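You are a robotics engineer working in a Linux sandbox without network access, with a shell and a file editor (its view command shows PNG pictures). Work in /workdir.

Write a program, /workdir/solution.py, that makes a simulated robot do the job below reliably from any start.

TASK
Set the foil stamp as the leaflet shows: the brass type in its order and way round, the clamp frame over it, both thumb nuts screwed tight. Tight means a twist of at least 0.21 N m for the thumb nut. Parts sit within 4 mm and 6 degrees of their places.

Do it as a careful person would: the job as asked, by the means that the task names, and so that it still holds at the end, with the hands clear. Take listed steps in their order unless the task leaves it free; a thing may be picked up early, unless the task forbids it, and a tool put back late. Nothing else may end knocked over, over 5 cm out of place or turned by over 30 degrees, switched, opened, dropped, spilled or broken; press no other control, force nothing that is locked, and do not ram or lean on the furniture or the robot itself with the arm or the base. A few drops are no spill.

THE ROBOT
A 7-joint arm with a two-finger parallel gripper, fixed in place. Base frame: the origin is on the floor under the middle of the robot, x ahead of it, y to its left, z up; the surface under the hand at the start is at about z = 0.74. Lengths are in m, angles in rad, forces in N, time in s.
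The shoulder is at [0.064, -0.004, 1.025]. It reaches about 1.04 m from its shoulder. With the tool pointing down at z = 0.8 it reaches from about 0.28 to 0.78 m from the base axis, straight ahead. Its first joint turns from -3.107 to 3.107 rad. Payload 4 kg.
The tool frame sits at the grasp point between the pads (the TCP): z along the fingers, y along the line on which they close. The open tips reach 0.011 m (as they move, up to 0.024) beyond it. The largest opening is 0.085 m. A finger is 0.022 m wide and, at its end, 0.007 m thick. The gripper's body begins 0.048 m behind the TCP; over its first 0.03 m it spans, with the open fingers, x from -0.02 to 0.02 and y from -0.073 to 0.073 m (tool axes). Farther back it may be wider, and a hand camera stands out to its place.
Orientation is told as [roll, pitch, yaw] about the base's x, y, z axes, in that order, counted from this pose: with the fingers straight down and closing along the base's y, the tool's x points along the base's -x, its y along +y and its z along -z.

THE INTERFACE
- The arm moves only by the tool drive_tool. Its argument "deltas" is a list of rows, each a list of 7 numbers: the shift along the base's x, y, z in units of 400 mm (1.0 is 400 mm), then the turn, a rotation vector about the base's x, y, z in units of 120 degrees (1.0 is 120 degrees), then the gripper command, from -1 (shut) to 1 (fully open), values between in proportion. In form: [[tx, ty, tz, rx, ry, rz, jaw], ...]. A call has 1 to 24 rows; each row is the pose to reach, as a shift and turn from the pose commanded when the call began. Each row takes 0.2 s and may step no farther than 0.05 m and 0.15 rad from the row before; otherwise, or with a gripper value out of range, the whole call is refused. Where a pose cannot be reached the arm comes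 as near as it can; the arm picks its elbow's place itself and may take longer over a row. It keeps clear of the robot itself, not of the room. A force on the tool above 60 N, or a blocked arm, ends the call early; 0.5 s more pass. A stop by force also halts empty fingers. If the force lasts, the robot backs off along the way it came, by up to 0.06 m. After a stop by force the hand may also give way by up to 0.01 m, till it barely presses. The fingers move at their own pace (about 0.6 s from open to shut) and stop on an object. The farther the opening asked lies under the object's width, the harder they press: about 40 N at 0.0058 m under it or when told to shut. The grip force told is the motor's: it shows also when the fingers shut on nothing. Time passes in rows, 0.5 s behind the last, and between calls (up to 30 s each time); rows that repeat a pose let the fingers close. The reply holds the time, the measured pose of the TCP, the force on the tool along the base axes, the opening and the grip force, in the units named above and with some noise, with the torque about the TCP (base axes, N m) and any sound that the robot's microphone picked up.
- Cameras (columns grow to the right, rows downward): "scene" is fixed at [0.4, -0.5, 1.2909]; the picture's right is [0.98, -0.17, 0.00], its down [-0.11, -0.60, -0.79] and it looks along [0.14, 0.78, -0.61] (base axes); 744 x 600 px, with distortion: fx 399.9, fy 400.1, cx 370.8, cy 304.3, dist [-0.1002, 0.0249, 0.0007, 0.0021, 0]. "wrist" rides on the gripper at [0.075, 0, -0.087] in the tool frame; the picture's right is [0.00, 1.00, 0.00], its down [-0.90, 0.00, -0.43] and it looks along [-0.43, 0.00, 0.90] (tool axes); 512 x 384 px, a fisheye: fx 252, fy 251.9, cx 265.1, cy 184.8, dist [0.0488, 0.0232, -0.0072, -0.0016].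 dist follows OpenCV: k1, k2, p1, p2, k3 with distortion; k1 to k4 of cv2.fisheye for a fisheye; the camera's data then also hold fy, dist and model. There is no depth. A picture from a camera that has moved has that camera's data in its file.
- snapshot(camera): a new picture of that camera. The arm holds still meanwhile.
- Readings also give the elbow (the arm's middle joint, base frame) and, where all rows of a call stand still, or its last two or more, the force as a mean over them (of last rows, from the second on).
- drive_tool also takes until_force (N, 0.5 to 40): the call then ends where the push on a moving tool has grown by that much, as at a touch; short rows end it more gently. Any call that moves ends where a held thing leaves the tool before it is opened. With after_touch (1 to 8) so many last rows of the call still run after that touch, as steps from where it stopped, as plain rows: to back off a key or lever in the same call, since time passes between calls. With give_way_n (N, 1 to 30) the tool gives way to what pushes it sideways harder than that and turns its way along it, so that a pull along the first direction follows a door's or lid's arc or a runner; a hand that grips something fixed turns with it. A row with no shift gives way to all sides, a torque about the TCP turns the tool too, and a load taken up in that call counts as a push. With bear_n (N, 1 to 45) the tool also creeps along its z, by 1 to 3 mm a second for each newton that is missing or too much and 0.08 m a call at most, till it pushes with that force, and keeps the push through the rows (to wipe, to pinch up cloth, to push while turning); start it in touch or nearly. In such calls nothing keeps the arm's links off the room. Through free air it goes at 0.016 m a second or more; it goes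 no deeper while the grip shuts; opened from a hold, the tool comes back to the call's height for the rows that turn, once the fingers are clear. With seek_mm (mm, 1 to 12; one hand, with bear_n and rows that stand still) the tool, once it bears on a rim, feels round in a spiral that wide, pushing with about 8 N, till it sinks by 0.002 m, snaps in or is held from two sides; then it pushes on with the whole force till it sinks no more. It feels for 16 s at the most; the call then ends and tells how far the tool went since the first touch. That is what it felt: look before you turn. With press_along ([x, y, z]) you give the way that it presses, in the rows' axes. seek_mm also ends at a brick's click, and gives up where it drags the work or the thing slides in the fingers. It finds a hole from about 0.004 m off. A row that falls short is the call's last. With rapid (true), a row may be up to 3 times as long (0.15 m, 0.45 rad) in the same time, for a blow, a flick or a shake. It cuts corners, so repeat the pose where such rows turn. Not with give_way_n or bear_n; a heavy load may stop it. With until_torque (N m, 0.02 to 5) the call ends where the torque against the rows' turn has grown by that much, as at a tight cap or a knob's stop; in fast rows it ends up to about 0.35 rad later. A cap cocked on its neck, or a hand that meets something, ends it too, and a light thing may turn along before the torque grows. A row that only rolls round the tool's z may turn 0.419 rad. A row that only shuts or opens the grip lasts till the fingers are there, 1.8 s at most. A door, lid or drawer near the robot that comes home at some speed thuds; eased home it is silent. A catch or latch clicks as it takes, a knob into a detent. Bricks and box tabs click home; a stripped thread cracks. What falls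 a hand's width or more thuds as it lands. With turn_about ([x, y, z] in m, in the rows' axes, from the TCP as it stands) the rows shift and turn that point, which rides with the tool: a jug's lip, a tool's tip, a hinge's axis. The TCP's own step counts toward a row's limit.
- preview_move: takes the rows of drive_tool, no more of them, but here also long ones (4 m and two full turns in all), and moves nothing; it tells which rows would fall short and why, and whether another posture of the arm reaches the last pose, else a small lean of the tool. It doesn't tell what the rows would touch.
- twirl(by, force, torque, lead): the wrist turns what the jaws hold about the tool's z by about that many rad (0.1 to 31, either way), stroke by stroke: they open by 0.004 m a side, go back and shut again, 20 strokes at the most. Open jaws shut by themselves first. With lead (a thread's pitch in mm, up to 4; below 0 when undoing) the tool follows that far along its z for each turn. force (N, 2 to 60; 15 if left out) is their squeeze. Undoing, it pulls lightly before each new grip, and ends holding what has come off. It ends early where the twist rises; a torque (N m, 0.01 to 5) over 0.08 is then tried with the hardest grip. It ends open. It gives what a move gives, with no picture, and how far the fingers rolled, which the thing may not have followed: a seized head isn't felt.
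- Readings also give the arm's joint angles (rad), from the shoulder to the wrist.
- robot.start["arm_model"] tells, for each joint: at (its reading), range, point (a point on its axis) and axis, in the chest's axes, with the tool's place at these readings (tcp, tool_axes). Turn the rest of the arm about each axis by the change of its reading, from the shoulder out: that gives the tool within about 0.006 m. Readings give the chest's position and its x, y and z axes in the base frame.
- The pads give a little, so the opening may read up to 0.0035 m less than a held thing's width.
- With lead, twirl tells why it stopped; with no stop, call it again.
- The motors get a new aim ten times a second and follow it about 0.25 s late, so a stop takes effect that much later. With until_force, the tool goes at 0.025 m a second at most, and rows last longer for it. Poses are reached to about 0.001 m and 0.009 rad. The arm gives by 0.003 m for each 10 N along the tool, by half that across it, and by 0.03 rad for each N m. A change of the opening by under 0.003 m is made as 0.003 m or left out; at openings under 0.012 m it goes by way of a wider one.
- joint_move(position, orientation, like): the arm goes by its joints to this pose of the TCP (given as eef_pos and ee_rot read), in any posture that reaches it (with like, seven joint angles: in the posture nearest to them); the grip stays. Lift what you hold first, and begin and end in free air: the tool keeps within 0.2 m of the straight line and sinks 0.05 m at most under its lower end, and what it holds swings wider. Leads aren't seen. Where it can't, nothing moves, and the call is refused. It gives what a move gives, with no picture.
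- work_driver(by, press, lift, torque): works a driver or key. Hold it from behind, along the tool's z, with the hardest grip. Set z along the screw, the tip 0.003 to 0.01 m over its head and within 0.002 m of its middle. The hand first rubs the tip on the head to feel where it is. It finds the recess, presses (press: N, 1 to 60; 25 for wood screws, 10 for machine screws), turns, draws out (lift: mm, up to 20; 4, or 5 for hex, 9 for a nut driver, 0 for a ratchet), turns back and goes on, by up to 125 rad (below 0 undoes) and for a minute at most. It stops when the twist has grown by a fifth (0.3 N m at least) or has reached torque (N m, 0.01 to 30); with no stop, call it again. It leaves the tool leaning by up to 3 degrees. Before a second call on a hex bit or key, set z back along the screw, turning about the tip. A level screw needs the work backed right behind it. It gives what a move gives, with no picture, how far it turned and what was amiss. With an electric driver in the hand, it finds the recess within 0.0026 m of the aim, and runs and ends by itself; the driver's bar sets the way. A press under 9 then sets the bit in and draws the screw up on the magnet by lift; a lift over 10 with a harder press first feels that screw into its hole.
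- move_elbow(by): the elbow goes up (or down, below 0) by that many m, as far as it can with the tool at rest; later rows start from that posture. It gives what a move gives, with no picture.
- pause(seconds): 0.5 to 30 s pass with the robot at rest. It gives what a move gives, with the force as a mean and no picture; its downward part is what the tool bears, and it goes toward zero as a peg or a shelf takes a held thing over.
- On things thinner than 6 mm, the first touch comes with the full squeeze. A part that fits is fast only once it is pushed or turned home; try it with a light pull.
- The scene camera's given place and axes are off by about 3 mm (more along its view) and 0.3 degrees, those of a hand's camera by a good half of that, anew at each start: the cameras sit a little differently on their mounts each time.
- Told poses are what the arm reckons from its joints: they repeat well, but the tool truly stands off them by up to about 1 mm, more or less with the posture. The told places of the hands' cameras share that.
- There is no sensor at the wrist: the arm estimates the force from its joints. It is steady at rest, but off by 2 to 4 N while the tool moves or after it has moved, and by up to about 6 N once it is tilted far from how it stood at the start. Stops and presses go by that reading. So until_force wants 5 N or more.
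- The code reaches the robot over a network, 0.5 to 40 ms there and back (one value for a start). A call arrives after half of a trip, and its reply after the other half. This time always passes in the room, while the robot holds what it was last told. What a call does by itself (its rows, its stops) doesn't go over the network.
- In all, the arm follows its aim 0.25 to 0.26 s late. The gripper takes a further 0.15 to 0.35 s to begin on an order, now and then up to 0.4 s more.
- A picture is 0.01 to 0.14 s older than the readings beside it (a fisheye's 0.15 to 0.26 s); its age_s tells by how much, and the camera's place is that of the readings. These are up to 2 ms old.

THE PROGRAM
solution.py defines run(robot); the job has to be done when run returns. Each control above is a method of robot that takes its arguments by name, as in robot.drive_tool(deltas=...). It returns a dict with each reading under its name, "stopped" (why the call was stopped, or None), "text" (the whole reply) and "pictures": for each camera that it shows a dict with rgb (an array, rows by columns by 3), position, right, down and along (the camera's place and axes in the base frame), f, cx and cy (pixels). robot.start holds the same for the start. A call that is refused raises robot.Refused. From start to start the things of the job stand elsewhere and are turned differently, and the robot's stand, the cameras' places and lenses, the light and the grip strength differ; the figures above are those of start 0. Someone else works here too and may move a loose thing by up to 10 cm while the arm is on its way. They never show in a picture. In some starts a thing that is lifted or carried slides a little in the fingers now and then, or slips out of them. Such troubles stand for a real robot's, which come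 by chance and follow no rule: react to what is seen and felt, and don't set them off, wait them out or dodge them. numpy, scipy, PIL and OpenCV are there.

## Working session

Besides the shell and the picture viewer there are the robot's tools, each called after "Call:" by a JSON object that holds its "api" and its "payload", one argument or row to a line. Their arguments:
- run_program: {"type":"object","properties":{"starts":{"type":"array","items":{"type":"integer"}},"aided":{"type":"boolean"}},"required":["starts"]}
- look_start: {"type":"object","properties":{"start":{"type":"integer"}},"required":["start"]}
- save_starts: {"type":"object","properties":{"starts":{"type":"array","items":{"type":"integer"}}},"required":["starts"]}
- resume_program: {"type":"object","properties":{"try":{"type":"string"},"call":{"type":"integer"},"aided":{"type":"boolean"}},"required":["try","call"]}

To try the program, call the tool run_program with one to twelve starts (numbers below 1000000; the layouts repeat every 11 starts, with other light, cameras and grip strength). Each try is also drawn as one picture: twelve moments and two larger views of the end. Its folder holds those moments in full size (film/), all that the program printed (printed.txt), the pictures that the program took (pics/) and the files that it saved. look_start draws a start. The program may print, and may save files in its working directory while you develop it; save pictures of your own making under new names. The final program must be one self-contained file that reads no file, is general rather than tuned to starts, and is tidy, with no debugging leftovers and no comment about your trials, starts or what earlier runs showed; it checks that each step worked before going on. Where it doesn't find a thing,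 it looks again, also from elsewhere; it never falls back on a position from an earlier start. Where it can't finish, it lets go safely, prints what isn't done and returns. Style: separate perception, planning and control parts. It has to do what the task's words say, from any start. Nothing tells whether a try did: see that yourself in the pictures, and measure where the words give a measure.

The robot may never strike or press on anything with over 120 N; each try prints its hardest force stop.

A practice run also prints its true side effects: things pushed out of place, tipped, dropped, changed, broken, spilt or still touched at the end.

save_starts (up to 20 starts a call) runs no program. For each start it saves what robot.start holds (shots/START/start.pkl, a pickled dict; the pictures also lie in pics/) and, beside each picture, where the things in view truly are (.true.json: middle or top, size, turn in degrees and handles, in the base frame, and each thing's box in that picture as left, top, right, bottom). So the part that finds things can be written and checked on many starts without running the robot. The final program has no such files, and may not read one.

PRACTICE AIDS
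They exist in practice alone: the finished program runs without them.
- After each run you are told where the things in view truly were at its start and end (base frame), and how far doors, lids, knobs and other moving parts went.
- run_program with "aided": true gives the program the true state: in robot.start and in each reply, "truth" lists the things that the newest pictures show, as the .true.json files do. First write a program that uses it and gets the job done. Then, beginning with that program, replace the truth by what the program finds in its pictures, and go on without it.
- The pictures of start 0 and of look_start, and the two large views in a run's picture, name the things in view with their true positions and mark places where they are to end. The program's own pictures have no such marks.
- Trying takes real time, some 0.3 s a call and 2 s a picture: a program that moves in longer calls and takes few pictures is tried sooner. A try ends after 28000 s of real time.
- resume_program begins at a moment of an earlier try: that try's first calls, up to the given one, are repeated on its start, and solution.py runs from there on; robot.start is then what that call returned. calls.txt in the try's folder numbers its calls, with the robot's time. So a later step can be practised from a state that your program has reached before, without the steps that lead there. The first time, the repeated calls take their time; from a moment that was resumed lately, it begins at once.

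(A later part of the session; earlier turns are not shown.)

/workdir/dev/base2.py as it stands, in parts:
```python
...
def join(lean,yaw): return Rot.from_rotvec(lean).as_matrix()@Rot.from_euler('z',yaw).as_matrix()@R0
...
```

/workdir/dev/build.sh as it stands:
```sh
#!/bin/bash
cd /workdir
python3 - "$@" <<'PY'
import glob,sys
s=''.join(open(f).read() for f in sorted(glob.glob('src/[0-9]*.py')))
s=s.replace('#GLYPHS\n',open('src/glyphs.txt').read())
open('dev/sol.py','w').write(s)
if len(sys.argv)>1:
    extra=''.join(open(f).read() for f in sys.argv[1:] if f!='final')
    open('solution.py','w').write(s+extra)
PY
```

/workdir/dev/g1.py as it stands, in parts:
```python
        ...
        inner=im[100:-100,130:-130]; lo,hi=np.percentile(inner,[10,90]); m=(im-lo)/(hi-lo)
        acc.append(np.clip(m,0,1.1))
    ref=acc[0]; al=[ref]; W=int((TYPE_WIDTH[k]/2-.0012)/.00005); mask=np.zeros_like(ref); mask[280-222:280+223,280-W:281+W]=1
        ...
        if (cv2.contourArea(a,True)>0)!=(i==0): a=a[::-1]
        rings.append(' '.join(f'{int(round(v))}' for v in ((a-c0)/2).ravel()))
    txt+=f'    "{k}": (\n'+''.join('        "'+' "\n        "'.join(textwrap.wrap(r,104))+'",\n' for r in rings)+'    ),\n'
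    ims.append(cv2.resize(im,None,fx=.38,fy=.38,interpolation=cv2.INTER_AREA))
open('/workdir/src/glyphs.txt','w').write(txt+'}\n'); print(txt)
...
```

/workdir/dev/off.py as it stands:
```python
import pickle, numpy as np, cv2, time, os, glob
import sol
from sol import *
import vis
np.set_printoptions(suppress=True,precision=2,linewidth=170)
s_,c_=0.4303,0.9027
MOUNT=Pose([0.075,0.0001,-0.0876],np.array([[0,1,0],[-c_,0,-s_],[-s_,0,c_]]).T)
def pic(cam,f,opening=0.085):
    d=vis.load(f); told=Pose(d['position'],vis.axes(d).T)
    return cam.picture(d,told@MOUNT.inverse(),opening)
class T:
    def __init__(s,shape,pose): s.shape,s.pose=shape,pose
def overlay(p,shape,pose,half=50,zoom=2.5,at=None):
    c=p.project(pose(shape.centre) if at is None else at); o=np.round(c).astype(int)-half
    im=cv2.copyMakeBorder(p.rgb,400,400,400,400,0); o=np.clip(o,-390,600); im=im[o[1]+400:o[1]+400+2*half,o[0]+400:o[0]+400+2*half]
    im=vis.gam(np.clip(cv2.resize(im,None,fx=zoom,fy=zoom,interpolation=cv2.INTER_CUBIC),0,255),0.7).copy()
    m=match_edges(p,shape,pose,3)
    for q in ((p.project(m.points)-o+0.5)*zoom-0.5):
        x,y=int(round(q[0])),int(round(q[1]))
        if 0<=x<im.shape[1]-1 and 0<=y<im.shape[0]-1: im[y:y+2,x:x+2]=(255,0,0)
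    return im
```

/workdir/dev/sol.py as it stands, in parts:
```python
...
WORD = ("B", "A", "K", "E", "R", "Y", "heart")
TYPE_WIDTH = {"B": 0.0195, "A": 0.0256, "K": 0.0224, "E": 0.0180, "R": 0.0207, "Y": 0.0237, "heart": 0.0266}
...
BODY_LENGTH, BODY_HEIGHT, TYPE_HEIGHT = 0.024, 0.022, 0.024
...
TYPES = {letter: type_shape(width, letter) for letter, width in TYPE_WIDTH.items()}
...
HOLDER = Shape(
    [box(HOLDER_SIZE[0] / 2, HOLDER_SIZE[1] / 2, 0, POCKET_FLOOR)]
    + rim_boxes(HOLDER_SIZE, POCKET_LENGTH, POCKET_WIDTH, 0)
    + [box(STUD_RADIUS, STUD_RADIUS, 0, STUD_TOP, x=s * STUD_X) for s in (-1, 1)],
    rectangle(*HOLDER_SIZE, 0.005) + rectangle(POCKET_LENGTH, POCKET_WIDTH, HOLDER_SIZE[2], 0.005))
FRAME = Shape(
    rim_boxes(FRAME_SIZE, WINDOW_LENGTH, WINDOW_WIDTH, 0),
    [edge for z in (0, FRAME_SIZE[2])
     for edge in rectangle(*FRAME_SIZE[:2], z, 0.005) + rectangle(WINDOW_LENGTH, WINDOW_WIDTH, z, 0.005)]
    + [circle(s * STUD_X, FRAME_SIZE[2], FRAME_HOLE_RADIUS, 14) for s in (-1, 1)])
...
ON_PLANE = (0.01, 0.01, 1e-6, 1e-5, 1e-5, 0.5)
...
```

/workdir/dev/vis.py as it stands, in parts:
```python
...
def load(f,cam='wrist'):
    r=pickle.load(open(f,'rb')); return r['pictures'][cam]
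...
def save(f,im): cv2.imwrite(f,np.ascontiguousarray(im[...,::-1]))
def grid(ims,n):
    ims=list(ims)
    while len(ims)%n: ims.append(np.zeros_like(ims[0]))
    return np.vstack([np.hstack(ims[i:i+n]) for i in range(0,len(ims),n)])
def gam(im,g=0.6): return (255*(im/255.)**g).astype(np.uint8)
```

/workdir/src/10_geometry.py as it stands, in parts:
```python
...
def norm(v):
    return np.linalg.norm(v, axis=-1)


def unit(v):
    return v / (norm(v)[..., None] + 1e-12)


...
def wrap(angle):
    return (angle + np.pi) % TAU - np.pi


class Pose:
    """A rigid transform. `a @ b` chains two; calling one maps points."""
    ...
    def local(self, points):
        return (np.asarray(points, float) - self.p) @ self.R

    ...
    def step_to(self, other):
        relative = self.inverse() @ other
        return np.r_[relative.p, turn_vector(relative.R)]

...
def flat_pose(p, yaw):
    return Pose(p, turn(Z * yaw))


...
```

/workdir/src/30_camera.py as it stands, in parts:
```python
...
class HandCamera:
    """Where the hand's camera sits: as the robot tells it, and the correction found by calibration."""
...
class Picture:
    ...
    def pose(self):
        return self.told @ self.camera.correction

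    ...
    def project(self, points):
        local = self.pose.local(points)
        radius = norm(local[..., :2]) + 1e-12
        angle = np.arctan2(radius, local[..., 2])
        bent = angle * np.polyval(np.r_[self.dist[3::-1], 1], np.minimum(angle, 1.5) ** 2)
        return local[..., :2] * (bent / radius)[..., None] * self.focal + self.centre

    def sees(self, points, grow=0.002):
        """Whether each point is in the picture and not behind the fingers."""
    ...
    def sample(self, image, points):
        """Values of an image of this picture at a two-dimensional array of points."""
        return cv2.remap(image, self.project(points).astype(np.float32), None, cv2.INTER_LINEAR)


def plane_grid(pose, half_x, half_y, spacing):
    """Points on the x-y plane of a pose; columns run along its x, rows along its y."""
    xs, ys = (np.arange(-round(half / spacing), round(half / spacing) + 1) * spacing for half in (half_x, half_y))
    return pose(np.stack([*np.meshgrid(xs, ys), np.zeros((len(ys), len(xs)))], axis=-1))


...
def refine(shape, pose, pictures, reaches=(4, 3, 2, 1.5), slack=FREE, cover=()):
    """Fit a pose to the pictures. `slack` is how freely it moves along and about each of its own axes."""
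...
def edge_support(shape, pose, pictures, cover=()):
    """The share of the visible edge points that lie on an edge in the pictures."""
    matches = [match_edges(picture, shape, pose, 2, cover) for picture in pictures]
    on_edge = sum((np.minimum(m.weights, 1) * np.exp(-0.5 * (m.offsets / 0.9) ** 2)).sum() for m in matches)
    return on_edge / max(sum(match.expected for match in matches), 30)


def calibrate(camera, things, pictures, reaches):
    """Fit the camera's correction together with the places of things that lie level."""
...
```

```bash
cd /workdir && sed -i 's/acc.append(np.clip(m,0,1.1))/acc.append(np.clip(m,0,1.1).astype(np.float32))/' dev/g1.py && cat py && dev/build.sh && ./py dev/g1.py
```

```text
#!/bin/bash
PYTHONPATH=$PYTHONPATH:/workdir/dev:/workdir exec python3 "$@"
0.5907013416290283 [-0.95  1.45  3.73 -0.71  1.1  -4.14] [641.93   0.46 748.89] -1.5703527033731715 [537.06   0.56 756.06]
B [602.39 333.87 745.03] 106.8 size [14.7 20.9] centre [0.5  0.12] 3
A [735.31 -15.99 749.45] 144.8 size [20.1 20.1] centre [-0.02  0.08] 3
K [ 704.07 -236.63  746.74] 89.3 size [18.15 20.7 ] centre [0.19 0.08] 3
E [488.27 207.49 743.77] -174.8 size [13.95 21.  ] centre [0.69 0.05] 3
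R [ 579.84 -221.67  746.23] -41.4 size [16.5 20.5] centre [0.18 0.12] 3
Y [675.83 383.28 740.81] 125.8 size [18.95 20.1 ] centre [0.08 0.3 ] 3
heart [708.02  58.89 749.21] 147.4 size [21.8  18.35] centre [-0.05  0.46] 3
GLYPHS = {
    "B": (
        "12 -104 74 -102 74 101 -11 104 -36 94 -56 72 -62 43 -51 10 -68 -14 -74 -44 -70 -60 -60 -81 -38 -98",
        "-36 -28 -22 -14 36 -12 42 -17 44 -59 38 -68 -13 -69 -26 -64 -35 -54",
        "35 22 -7 24 -22 32 -26 52 -19 61 -1 68 40 68 44 65 43 28",
    ),
    "A": (
        "100 -88 22 92 14 100 -18 98 -72 -22 -100 -97 -68 -98 -44 -54 46 -54 68 -97 97 -99",
        "-30 -13 -6 43 2 50 30 -18 -28 -20",
    ),
    "K": (
        "-52 -100 24 -14 53 -39 53 -99 71 -104 86 -101 91 94 86 101 68 104 53 97 51 15 -45 100 -83 102 -88 98 -86 "
        "88 -3 10 -86 -85 -91 -94 -88 -102",
    ),
    "E": (
        "67 -104 70 -2 64 103 -31 104 -67 100 -69 76 -62 66 11 70 31 66 30 22 -42 20 -49 6 -44 -15 32 -16 35 -66 "
        "27 -70 -65 -72 -68 -88 -64 -105",
    ),
    "R": (
        "-47 -99 7 -30 24 -24 41 -24 46 -30 46 -98 66 -102 78 -99 82 -50 78 102 -26 102 -44 96 -66 78 -78 43 -74 "
        "18 -58 -6 -36 -20 -34 -26 -79 -86 -82 -97 -79 -102",
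        "-43 46 -29 64 -9 70 41 70 45 66 46 16 42 11 -12 10 -36 21",
    ),
    "Y": (
        "15 -98 19 -20 91 81 92 96 67 100 60 96 -1 18 -56 96 -67 100 -94 97 -86 77 -17 -22 -15 -99",
    ),
    "heart": (
        "-81 -15 -36 -53 -4 -91 1 -92 19 -69 92 -6 105 17 109 40 96 73 69 89 34 87 20 80 -1 57 -20 80 -40 90 -58 "
        "92 -78 86 -102 65 -109 39 -104 18",
    ),
```

View /tmp/a1.png

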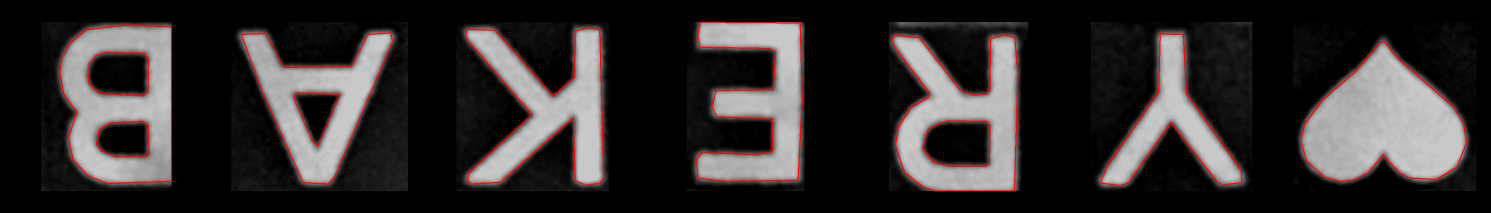

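```bash
cd /workdir && dev/build.sh && ./py -c "
import pickle
t=pickle.load(open('runs/006_start5/truth.pkl','rb'))
for k,v in t.items(): print(k,{a:b for a,b in v.items() if a not in('box','name')})
"; ls runs/006_start5 runs/005_start19 | tr '\n' ' '
```

```text
brass heart type {'centre': [0.597, 0.089, 0.76], 'size': [0.027, 0.033, 0.024], 'yaw': -149.0, 'tilt': 0, 'foot_top_z': [0.748, 0.772]}
brass y type {'centre': [0.626, 0.228, 0.76], 'size': [0.024, 0.033, 0.024], 'yaw': 14.0, 'tilt': 0, 'foot_top_z': [0.748, 0.772]}
brass r type {'centre': [0.612, -0.359, 0.76], 'size': [0.021, 0.033, 0.024], 'yaw': -18.0, 'tilt': 0, 'foot_top_z': [0.748, 0.772]}
brass e type {'centre': [0.55, 0.283, 0.752], 'size': [0.018, 0.033, 0.024], 'yaw': -125.0, 'tilt': 0, 'foot_top_z': [0.74, 0.764]}
brass k type {'centre': [0.736, -0.367, 0.76], 'size': [0.022, 0.033, 0.024], 'yaw': -7.0, 'tilt': 0, 'foot_top_z': [0.748, 0.772]}
brass a type {'centre': [0.727, -0.07, 0.76], 'size': [0.026, 0.033, 0.024], 'yaw': 163.0, 'tilt': 0, 'foot_top_z': [0.748, 0.772]}
brass b type {'centre': [0.719, 0.277, 0.75], 'size': [0.02, 0.033, 0.024], 'yaw': 86.0, 'tilt': 90, 'foot_top_z': [0.74, 0.759]}
clamp frame {'centre': [0.537, -0.1, 0.758], 'size': [0.272, 0.048, 0.005], 'yaw': -90.0, 'tilt': 0, 'foot_top_z': [0.756, 0.761]}
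nut0 {'centre': [0.543, -0.492, 0.746], 'size': [0.028, 0.028, 0.012], 'yaw': 123.0, 'tilt': 0, 'foot_top_z': [0.74, 0.752]}
nut1 {'centre': [0.507, -0.44, 0.754], 'size': [0.028, 0.028, 0.012], 'yaw': -16.0, 'tilt': 0, 'foot_top_z': [0.748, 0.76]}
type work board {'centre': [0.622, -0.1, 0.748], 'size': [0.7, 0.3, 0.016], 'yaw': -90.0, 'tilt': 0, 'foot_top_z': [0.74, 0.756]}
type holder {'centre': [0.642, -0.1, 0.763], 'size': [0.28, 0.06, 0.03], 'yaw': -90.0, 'tilt': 0, 'foot_top_z': [0.748, 0.778]}
yellow t-shirt {'centre': [0.451, 0.609, 0.77], 'corners': [[0.366, 0.586, 0.781], [0.524, 0.506, 0.742], [0.545, 0.659, 0.741], [0.37, 0.694, 0.745]], 'top_z': 0.844, 'own_corners': [[0.421, 0.597, 0.751], [0.446, 0.592, 0.741], [0.511, 0.524, 0.741], [0.427, 0.71, 0.742]], 'lies_open': 0.22, 'neck': [0.497, 0.627, 0.742]}
foil stamp leaflet {'centre': [0.888, -0.076, 0.873], 'size': [0.42, 0.193, 0.265], 'yaw': -90.0, 'tilt': 0, 'foot_top_z': [0.74, 1.005]}
runs/005_start19: c0.pkl c1.pkl c2.pkl calls.txt film film.png g0.0.pkl g0.024.pkl g0.036.pkl g0.048.pkl g0.06.pkl g0.085.pkl h0.pkl h1.pkl h2.pkl h3.pkl h4.pkl h5.pkl h6.pkl h7.pkl p_a0.pkl p_a1.pkl p_b0.pkl p_b1.pkl p_e0.pkl p_e1.pkl p_heart0.pkl p_heart1.pkl p_k0.pkl p_k1.pkl p_r0.pkl p_r1.pkl pics printed.txt q_a0.pkl q_a1.pkl q_b0.pkl q_b1.pkl q_e0.pkl q_e1.pkl q_heart0.pkl q_heart1.pkl q_k0.pkl q_k1.pkl q_r0.pkl q_r1.pkl solution.py t_a0.pkl t_a1.pkl t_a2.pkl t_b0.pkl t_b1.pkl t_b2.pkl t_e0.pkl t_e1.pkl t_e2.pkl t_heart0.pkl t_heart1.pkl t_heart2.pkl t_k0.pkl t_k1.pkl t_k2.pkl t_r0.pkl t_r1.pkl t_r2.pkl t_y0.pkl t_y1.pkl t_y2.pkl  runs/006_start5: calls.txt film film.png h0.pkl h1.pkl h2.pkl h3.pkl h4.pkl h5.pkl pics printed.txt sa0.pkl sa1.pkl sa2.pkl sa3.pkl sb0.pkl sb1.pkl sb2.pkl sc0.pkl sc1.pkl sc2.pkl sc3.pkl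 solution.py t_a0.pkl t_a1.pkl t_b0.pkl t_b1.pkl t_b2.pkl t_b3.pkl t_e0.pkl t_e1.pkl t_heart0.pkl t_heart1.pkl t_k0.pkl t_k1.pkl t_nut00.pkl t_nut01.pkl t_nut10.pkl t_nut11.pkl t_r0.pkl t_r1.pkl t_y0.pkl t_y1.pkl truth.pkl 
```

```bash
cd /workdir && cat >> dev/off.py <<'EOF'
def load_run(s):
    d=f'/workdir/runs/006_start{s}'; tr=pickle.load(open(d+'/truth.pkl','rb')); cam=HandCamera()
    ps=[pic(cam,f'{d}/h{i}.pkl') for i in range(6)]
    H=T(HOLDER,flat_pose([*tr['type holder']['centre'][:2],.748],-np.pi/2)); F=T(FRAME,flat_pose([*tr['clamp frame']['centre'][:2],.756],-np.pi/2))
    calibrate(cam,[H,F],ps,(12,8,5,3,2,2)); return d,tr,cam,H,F
RUNS=[0,2,3,4,5,6,7,9,10,30]
EOF
cat > dev/g2.py <<'EOF'
from off import *
import textwrap
acc={k:[] for k in WORD}; res=.00005
for s in RUNS:
    d,tr,cam,H,F=load_run(s)
    print(s,Pose().step_to(cam.correction)*1e3,H.pose.p*1e3-[*np.array(tr['type holder']['centre'][:2])*1e3,748],F.pose.p*1e3-[*np.array(tr['clamp frame']['centre'][:2])*1e3,756])
    for k in WORD:
        t=tr[f'brass {k.lower()} type']
        if t['tilt']: continue
        for i in range(2):
            q=pic(cam,f'{d}/t_{k.lower()}{i}.pkl'); pose=flat_pose([*t['centre'][:2],t['foot_top_z'][0]],np.radians(t['yaw']))
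            if not q.sees(pose(TYPES[k].points)).all(): continue
            po=refine(TYPES[k],pose,[q],(4,3,2,2),ON_PLANE)
            if norm(po.p-pose.p)>.003 or edge_support(TYPES[k],po,[q])<.5: continue
            g=plane_grid(po@Pose([0,0,TYPE_HEIGHT]),.018,.018,res); im=cv2.remap(q.grey,q.project(g).astype(np.float32),None,cv2.INTER_CUBIC)
            inner=im[180:-180,210:-210]; lo,hi=np.percentile(inner,[10,90]); acc[k].append(((im-lo)/(hi-lo),po.local(pose.p),wrap(pose.yaw-po.yaw)))
ims=[];txt='GLYPHS = {\n'
for k in WORD:
    m=np.median([a[0] for a in acc[k]],axis=0); off=np.mean([a[1] for a in acc[k]],axis=0); dy=np.mean([a[2] for a in acc[k]])
    W=int((TYPE_WIDTH[k]/2-.0008)/res); mask=np.zeros_like(m); mask[360-228:360+229,360-W:361+W]=1
    b=(m*mask>0.5).astype(np.uint8); lab,n=ndimage.label(b); b=(lab==1+np.argmax(np.bincount(lab.ravel())[1:])).astype(np.uint8)
    cs,h=cv2.findContours(b,cv2.RETR_CCOMP,cv2.CHAIN_APPROX_NONE); cs=sorted([c for c in cs if cv2.contourArea(c)>400],key=cv2.contourArea,reverse=True)
    lo,hi=cs[0][:,0].min(0),cs[0][:,0].max(0); c0=(lo+hi)/2
    print(k,len(acc[k]),'truth offset',off*1e3,np.std([a[1] for a in acc[k]],axis=0)*1e3,np.degrees(dy).round(2),'size',(hi-lo)*.05,'centre',(c0-360)*.05)
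    im=cv2.cvtColor((np.clip(m+.4,0,1.5)*160).astype(np.uint8),cv2.COLOR_GRAY2RGB); rings=[]
    for i,c in enumerate(cs):
        a=cv2.approxPolyDP(c,4,True)[:,0]; cv2.polylines(im,[a],True,(255,0,0),2)
        if (cv2.contourArea(a,True)>0)!=(i==0): a=a[::-1]
        rings.append(' '.join(f'{int(round(v))}' for v in ((a-360)/2).ravel()))
    txt+=f'    "{k}": (\n'+''.join('        "'+' "\n        "'.join(textwrap.wrap(r,104))+'",\n' for r in rings)+'    ),\n'
    ims.append(cv2.resize(im,None,fx=.4,fy=.4,interpolation=cv2.INTER_AREA))
open('/tmp/glyphs.txt','w').write(txt+'}\n'); print(txt)
vis.save('/tmp/a1.png',vis.grid(ims,4))
EOF
./py dev/g2.py
```

```text
0 [-0.22  0.89  1.79  0.37 -1.78  0.78] [-0.12  0.12  1.36] [-0.05  0.15  0.43]
2 [-0.57 -0.17  1.94  0.26 -1.15  1.69] [-0.02  0.07  0.87] [-0.01  0.11  0.01]
3 [ 0.47  0.03  0.16 -0.33 -1.47  1.81] [-1.21  0.9   0.48] [-1.12  0.63 -0.2 ]
4 [-0.41  1.25 -3.6   0.07  0.33  0.24] [-0.5   1.45  1.54] [-0.12  1.15  0.77]
5 [-0.06  2.8  -0.58 -0.27  0.38  0.54] [-0.29  0.04  0.78] [-0.3  -0.06 -0.06]
6 [ 0.99  0.91 -2.5  -0.14 -0.58 -1.66] [ 0.22 -0.3   1.54] [ 0.3  -0.1   0.82]
7 [-0.02  0.16 -3.52  0.54 -0.07  0.86] [-0.16 -0.09  0.75] [-0.23  0.26 -0.16]
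9 [ 0.86 -3.17  2.04  0.27 -0.03  0.87] [-0.02 -0.19  0.23] [-0.23 -0.23 -0.77]
10 [-1.85  0.46 -2.29 -0.43 -0.96 -1.94] [-0.42  0.47  0.3 ] [-0.37  0.54 -0.44]
30 [-1.34 -0.3   1.26 -0.43 -0.27 -1.86] [-0.15 -1.29 -0.67] [-0.26 -0.32 -1.74]
B 18 truth offset [0.04 0.11 0.  ] [0.92 0.69 0.  ] 0.09 size [14.75 20.3 ] centre [0.12 0.  ]
A 20 truth offset [0.41 0.23 0.  ] [0.76 0.66 0.  ] 0.2 size [20.15 20.4 ] centre [0.08 0.  ]
K 20 truth offset [-0.27  0.11  0.  ] [0.81 0.92 0.  ] -0.16 size [17.7 20.3] centre [ 0.   -0.05]
E 16 truth offset [-0.04 -0.14  0.  ] [0.56 0.57 0.  ] 0.54 size [13.5  20.45] centre [ 0.15 -0.08]
R 18 truth offset [-0.53  0.72  0.  ] [0.54 0.76 0.  ] 0.35 size [16.15 20.4 ] centre [-0.03  0.15]
Y 19 truth offset [0.25 0.08 0.  ] [0.92 0.72 0.  ] -0.02 size [19.   20.25] centre [0.05 0.08]
heart 19 truth offset [ 0.24 -0.52  0.  ] [1.02 0.78 0.  ] -0.02 size [21.85 18.45] centre [0.03 0.08]
GLYPHS = {
    "B": (
        "-6 -102 68 -100 74 -96 75 91 70 100 25 101 -21 98 -46 83 -54 72 -61 46 -58 26 -52 10 -70 -20 -72 -46 -70 "
        "-58 -62 -75 -40 -94",
        "-37 -36 -34 -24 -26 -16 -2 -12 32 -12 38 -16 40 -60 36 -66 -15 -66 -26 -62 -33 -54",
        "-25 50 -16 62 -4 66 36 65 38 62 40 30 34 23 -8 23 -23 34",
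    ),
    "A": (
        "102 -96 100 -88 20 96 7 102 -18 99 -73 -22 -100 -89 -100 -98 -74 -101 -66 -96 -49 -59 -44 -55 40 -54 48 "
        "-58 68 -98 80 -102 98 -100",
        "-29 -16 -28 -8 -5 44 1 49 22 8 29 -16 22 -20 -25 -20",
    ),
    "K": (
        "88 -92 88 72 86 97 80 100 62 100 54 94 54 25 52 18 48 16 -45 99 -78 101 -84 98 -86 92 -82 86 -8 20 -4 10 "
        "-88 -91 -88 -97 -74 -101 -58 -101 -50 -98 16 -22 27 -14 52 -38 54 -98 68 -102 85 -100",
    ),
    "E": (
        "54 -102 66 -99 69 -92 66 97 62 100 -57 100 -64 96 -66 74 -60 66 22 66 28 65 32 58 32 29 28 22 -38 20 -44 "
        "16 -46 10 -46 -8 -41 -14 28 -16 32 -20 30 -64 24 -66 -60 -68 -64 -74 -65 -92 -60 -101",
    ),
    "R": (
        "-49 -100 -42 -96 6 -31 19 -24 39 -24 44 -28 46 -95 56 -100 70 -100 78 -96 80 -91 80 93 76 102 -14 102 "
        "-39 96 -62 79 -73 58 -76 42 -74 23 -60 -4 -38 -19 -34 -26 -80 -88 -80 -96 -78 -99",
        "-40 36 -38 49 -22 64 -10 67 38 67 44 62 46 18 41 12 -18 12 -36 24",
    ),
    "Y": (
        "8 -100 16 -96 18 -23 92 84 96 93 93 98 68 102 60 98 6 22 -2 20 -56 97 -70 102 -94 98 -90 82 -18 -22 -16 "
        "-94 -14 -98",
    ),
    "heart": (
        "6 -87 34 -54 87 -9 106 19 110 42 103 66 93 78 73 90 46 93 32 89 19 82 6 65 0 62 -24 84 -36 91 -60 93 -76 "
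        "88 -92 78 -106 58 -109 42 -108 29 -95 1 -78 -18 -25 -64 -2 -92",
    ),
```

View /tmp/a1.png

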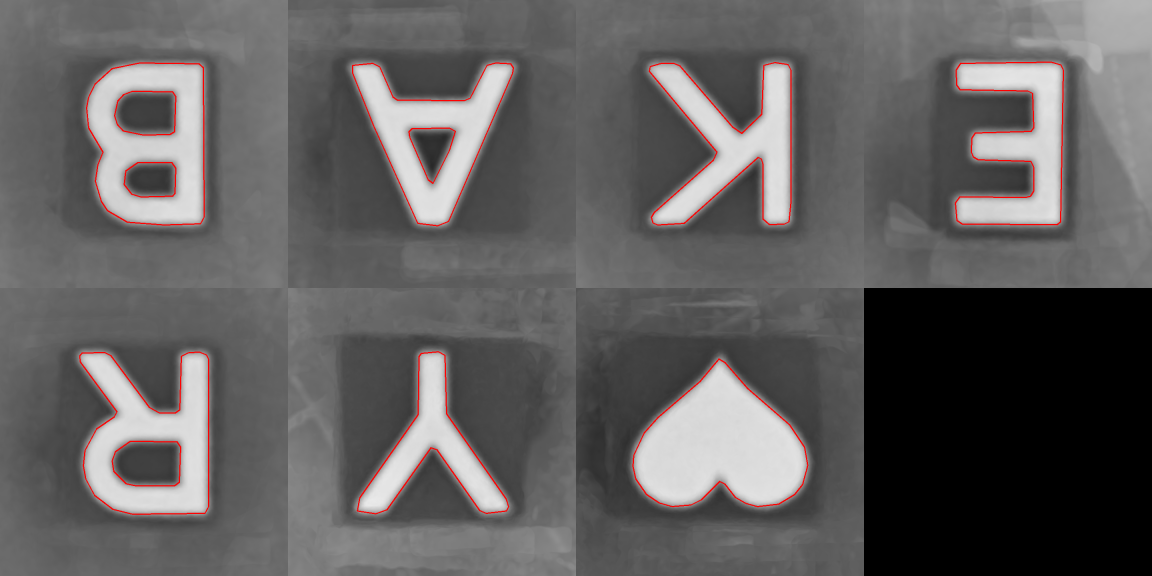

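```bash
cd /workdir && cat > src/glyphs.txt <<'EOF'
GLYPHS = {
    "B": ("-6 -102 74 -102 74 101 0 101 -24 97 -47 83 -61 50 -58 26 -51 10 -69 -16 -73 -46 -62 -76 -40 -95",
          "-37 -40 -32 -22 -14 -13 39 -13 39 -66 -15 -66 -30 -58", "-25 46 -19 60 -4 66 39 66 39 23 -8 23 -21 31"),
    "A": ("104 -101 18 101 -18 101 -104 -101 -68 -101 -47 -55 47 -55 68 -101", "-32 -20 0 53 32 -20"),
    "K": ("88 -101 88 101 53 101 53 12 -46 101 -92 98 -4 12 -92 -98 -52 -101 25 -12 53 -38 53 -101"),
    "E": ("67 -101 67 101 -66 101 -66 66 32 66 32 21 -46 21 -46 -15 32 -15 32 -67 -66 -67 -66 -101",),
    "R": ("-46 -101 11 -24 45 -24 45 -101 80 -101 80 101 -14 101 -39 95 -62 78 -76 43 -73 20 -60 -4 -33 -23 -85 -98",
          "-41 40 -36 53 -22 64 -8 66 45 66 45 11 -16 11 -35 23"),
    "Y": ("17 -101 17 -23 99 98 61 101 0 16 -61 101 -99 98 -17 -23 -17 -101",),
    "heart": ("0 -92 34 -54 85 -11 105 18 109 42 103 65 90 80 72 90 47 93 24 85 0 59 -24 85 -47 93 -72 90 -90 80 "
              "-103 65 -109 42 -105 18 -85 -11 -34 -54",),
}
EOF
sed -i 's/53 -38 53 -101"),/53 -38 53 -101",),/' src/glyphs.txt && dev/build.sh && ./py dev/g2.py | grep -A7 '^B '; ./py - <<'EOF'
from off import *
ims=[]
for s in (5,9,3):
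    d,tr,cam,H,F=load_run(s)
    ps=[pic(cam,f'{d}/sa{i}.pkl') for i in range(4)]
    g=plane_grid(flat_pose([.57,0,.755],-np.pi/2),.62,.33,.002)[::-1]
    tot=np.zeros(g.shape); W=np.zeros(g.shape[:2])
    for p in ps:
        w=p.sees(g.reshape(-1,3),.004).reshape(W.shape)*(unit(p.eye-g)[...,2]**30)
        tot+=p.sample(p.rgb,g)*w[...,None]; W+=w
    ims.append(vis.gam(tot/np.maximum(W,1e-20)[...,None],.8))
vis.save('/tmp/a1.png',vis.grid(ims,2))
EOF
```

```text
B 18 truth offset [0.05 0.09 0.  ] [0.92 0.69 0.  ] 0.06 size [14.75 20.35] centre [ 0.12 -0.03]
A 20 truth offset [0.42 0.15 0.  ] [0.76 0.67 0.  ] 0.03 size [20.2  20.35] centre [ 0.05 -0.08]
K 20 truth offset [-0.26  0.13  0.  ] [0.82 0.91 0.  ] 0.03 size [17.7  20.25] centre [ 0.05 -0.03]
E 16 truth offset [-0.06 -0.13  0.  ] [0.57 0.56 0.  ] 0.08 size [13.4  20.45] centre [ 0.1  -0.08]
R 18 truth offset [-0.52  0.65  0.  ] [0.54 0.77 0.  ] 0.1 size [16.2  20.35] centre [0.   0.08]
Y 19 truth offset [0.21 0.1  0.  ] [0.91 0.72 0.  ] 0.1 size [19.   20.25] centre [0.   0.08]
heart 19 truth offset [ 0.24 -0.41  0.  ] [1.02 0.77 0.  ] 0.18 size [21.85 18.5 ] centre [0.03 0.2 ]
GLYPHS = {
```

View /tmp/a1.png

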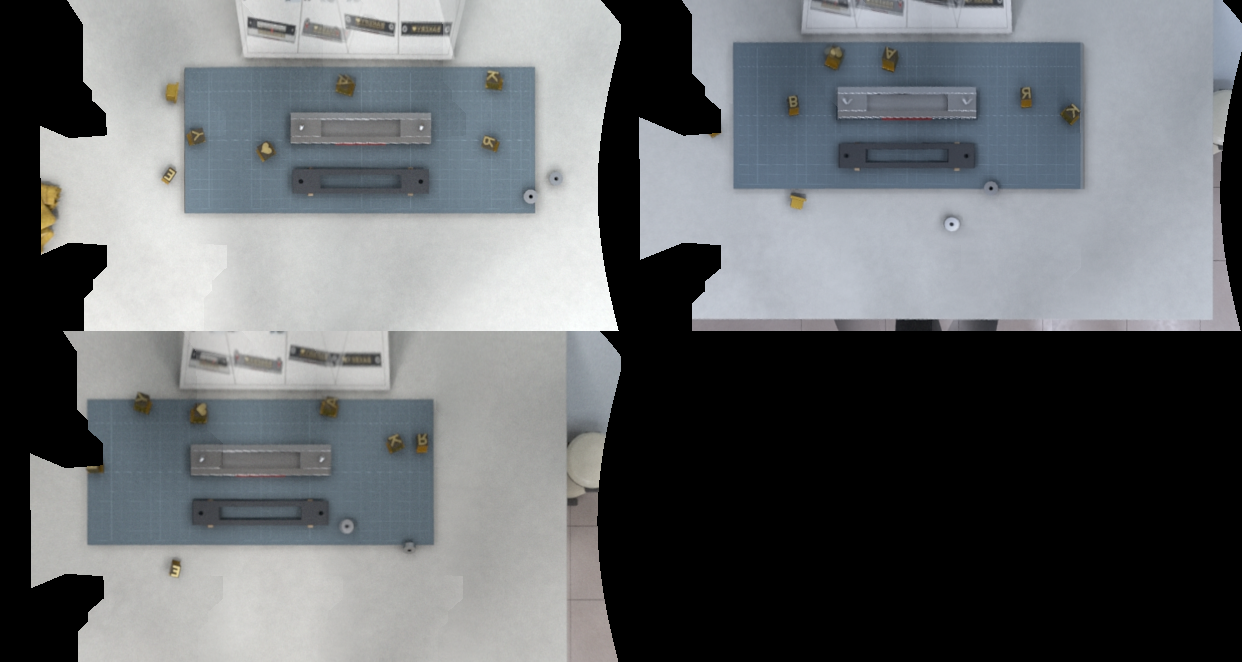

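```bash
cd /workdir && ls start0/pics pics && ./py - <<'EOF'
import pickle,numpy as np
np.set_printoptions(suppress=True,precision=4,linewidth=170)
for s in (0,1,5,7,12,19):
    st=pickle.load(open(f'shots/{s}/start.pkl','rb')); m=st['arm_model']
    print(s,st['chest position'],m['point'][0],m['point'][1],m['axis'][0],st['eef_pos'],st['ee_rot'],st['joint angles'])
st=pickle.load(open(f'shots/0/start.pkl','rb')); m=st['arm_model']
for k,v in m.items(): print(k,np.array(v) if not isinstance(v,str) else v)
print(st.keys())
EOF
python3 -c "
from PIL import Image
im=Image.open('/workdir/start0/pics/000_scene.png'); print(im.size); im.crop((300,100,744,420)).resize((1332,960),Image.LANCZOS).save('/tmp/a1.png')"
```

```text
pics:

start0/pics:
000_scene.json
000_scene.png
000_wrist.json
000_wrist.png
0 [0.0001, -0.0, 1.0248] [0.06, 0.0, -0.1284] [0.0638, -0.0038, 0.0] [0.0, 0.0, 1.0] [0.3191, 0.2731, 1.0678] [0.0, 0.0, 0.0] [0.787, 0.164, -0.026, 1.607, 0.003, 1.37, 2.328]
1 [0.0002, 0.0, 1.0249] [0.06, 0.0, -0.1284] [0.0647, 0.0026, 0.0] [0.0, 0.0, 1.0] [0.4559, -0.0588, 1.0879] [0.0, -0.002, 0.0] [2.084, -0.757, 1.361, 1.511, 0.754, 1.758, 2.517]
5 [0.0001, 0.0001, 1.0249] [0.06, 0.0, -0.1284] [0.0564, -0.004, 0.0] [0.0, 0.0, 1.0] [0.4576, 0.0445, 1.0778] [0.0, 0.0, 0.0] [-0.74, 0.688, -1.613, 1.485, 0.691, 1.663, 2.332]
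7 [0.0001, -0.0001, 1.0249] [0.06, 0.0, -0.1284] [0.0641, -0.0035, 0.0] [0.0, 0.0, 1.0] [0.3229, 0.3197, 0.9972] [0.002, 0.002, 0.0] [0.859, 0.298, -0.024, 1.665, 0.007, 1.178, 2.257]
12 [-0.0001, 0.0, 1.0248] [0.06, 0.0, -0.1284] [0.0641, -0.0035, 0.0] [0.0, 0.0, 1.0] [0.3281, 0.3224, 1.0788] [0.002, -0.002, 0.002] [0.864, 0.258, -0.012, 1.452, 0.003, 1.429, 2.265]
19 [-0.0003, -0.0, 1.0247] [0.06, 0.0, -0.1284] [0.0578, -0.0049, 0.0] [0.0, 0.0, 1.0] [0.4413, 0.1299, 1.066] [0.0, 0.0, 0.0] [-0.429, 0.419, -1.121, 1.51, 0.377, 1.449, 2.438]
at [ 0.7863  0.1646 -0.0262  1.6069  0.0038  1.3706  2.329 ]
range [[-3.0543  3.0543]
 [-2.1991  2.1991]
 [-3.0543  3.0543]
 [ 0.0349  2.5307]
 [-3.0543  3.0543]
 [-2.042   2.042 ]
 [-3.0543  3.0543]]
point [[ 0.06    0.     -0.1284]
 [ 0.0638 -0.0038  0.    ]
 [ 0.0927  0.0161  0.2075]
 [ 0.1124  0.0449  0.4151]
 [ 0.2482  0.1976  0.3736]
 [ 0.3194  0.2731  0.3525]
 [ 0.3191  0.2732  0.185 ]]
axis [[ 0.      0.      1.    ]
 [-0.7077  0.7065  0.    ]
 [-0.1157 -0.1159 -0.9865]
 [-0.7257  0.688   0.0043]
 [-0.6736 -0.7117  0.1993]
 [-0.7262  0.6875  0.0005]
 [ 0.0006  0.      1.    ]]
slides [False False False False False False False]
tcp [0.3191 0.2732 0.043 ]
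tool_axes [[-1.     -0.0001  0.0006]
 [-0.0001  1.      0.    ]
 [-0.0006  0.     -1.    ]]
dict_keys(['stopped', 'text', 'time', 'eef_pos', 'ee_rot', 'force', 'wrist_torque', 'finger_gap', 'grasp_force', 'joint angles', 'elbow', 'chest position', 'chest axes', 'pictures', 'arm_model'])
(744, 600)
```

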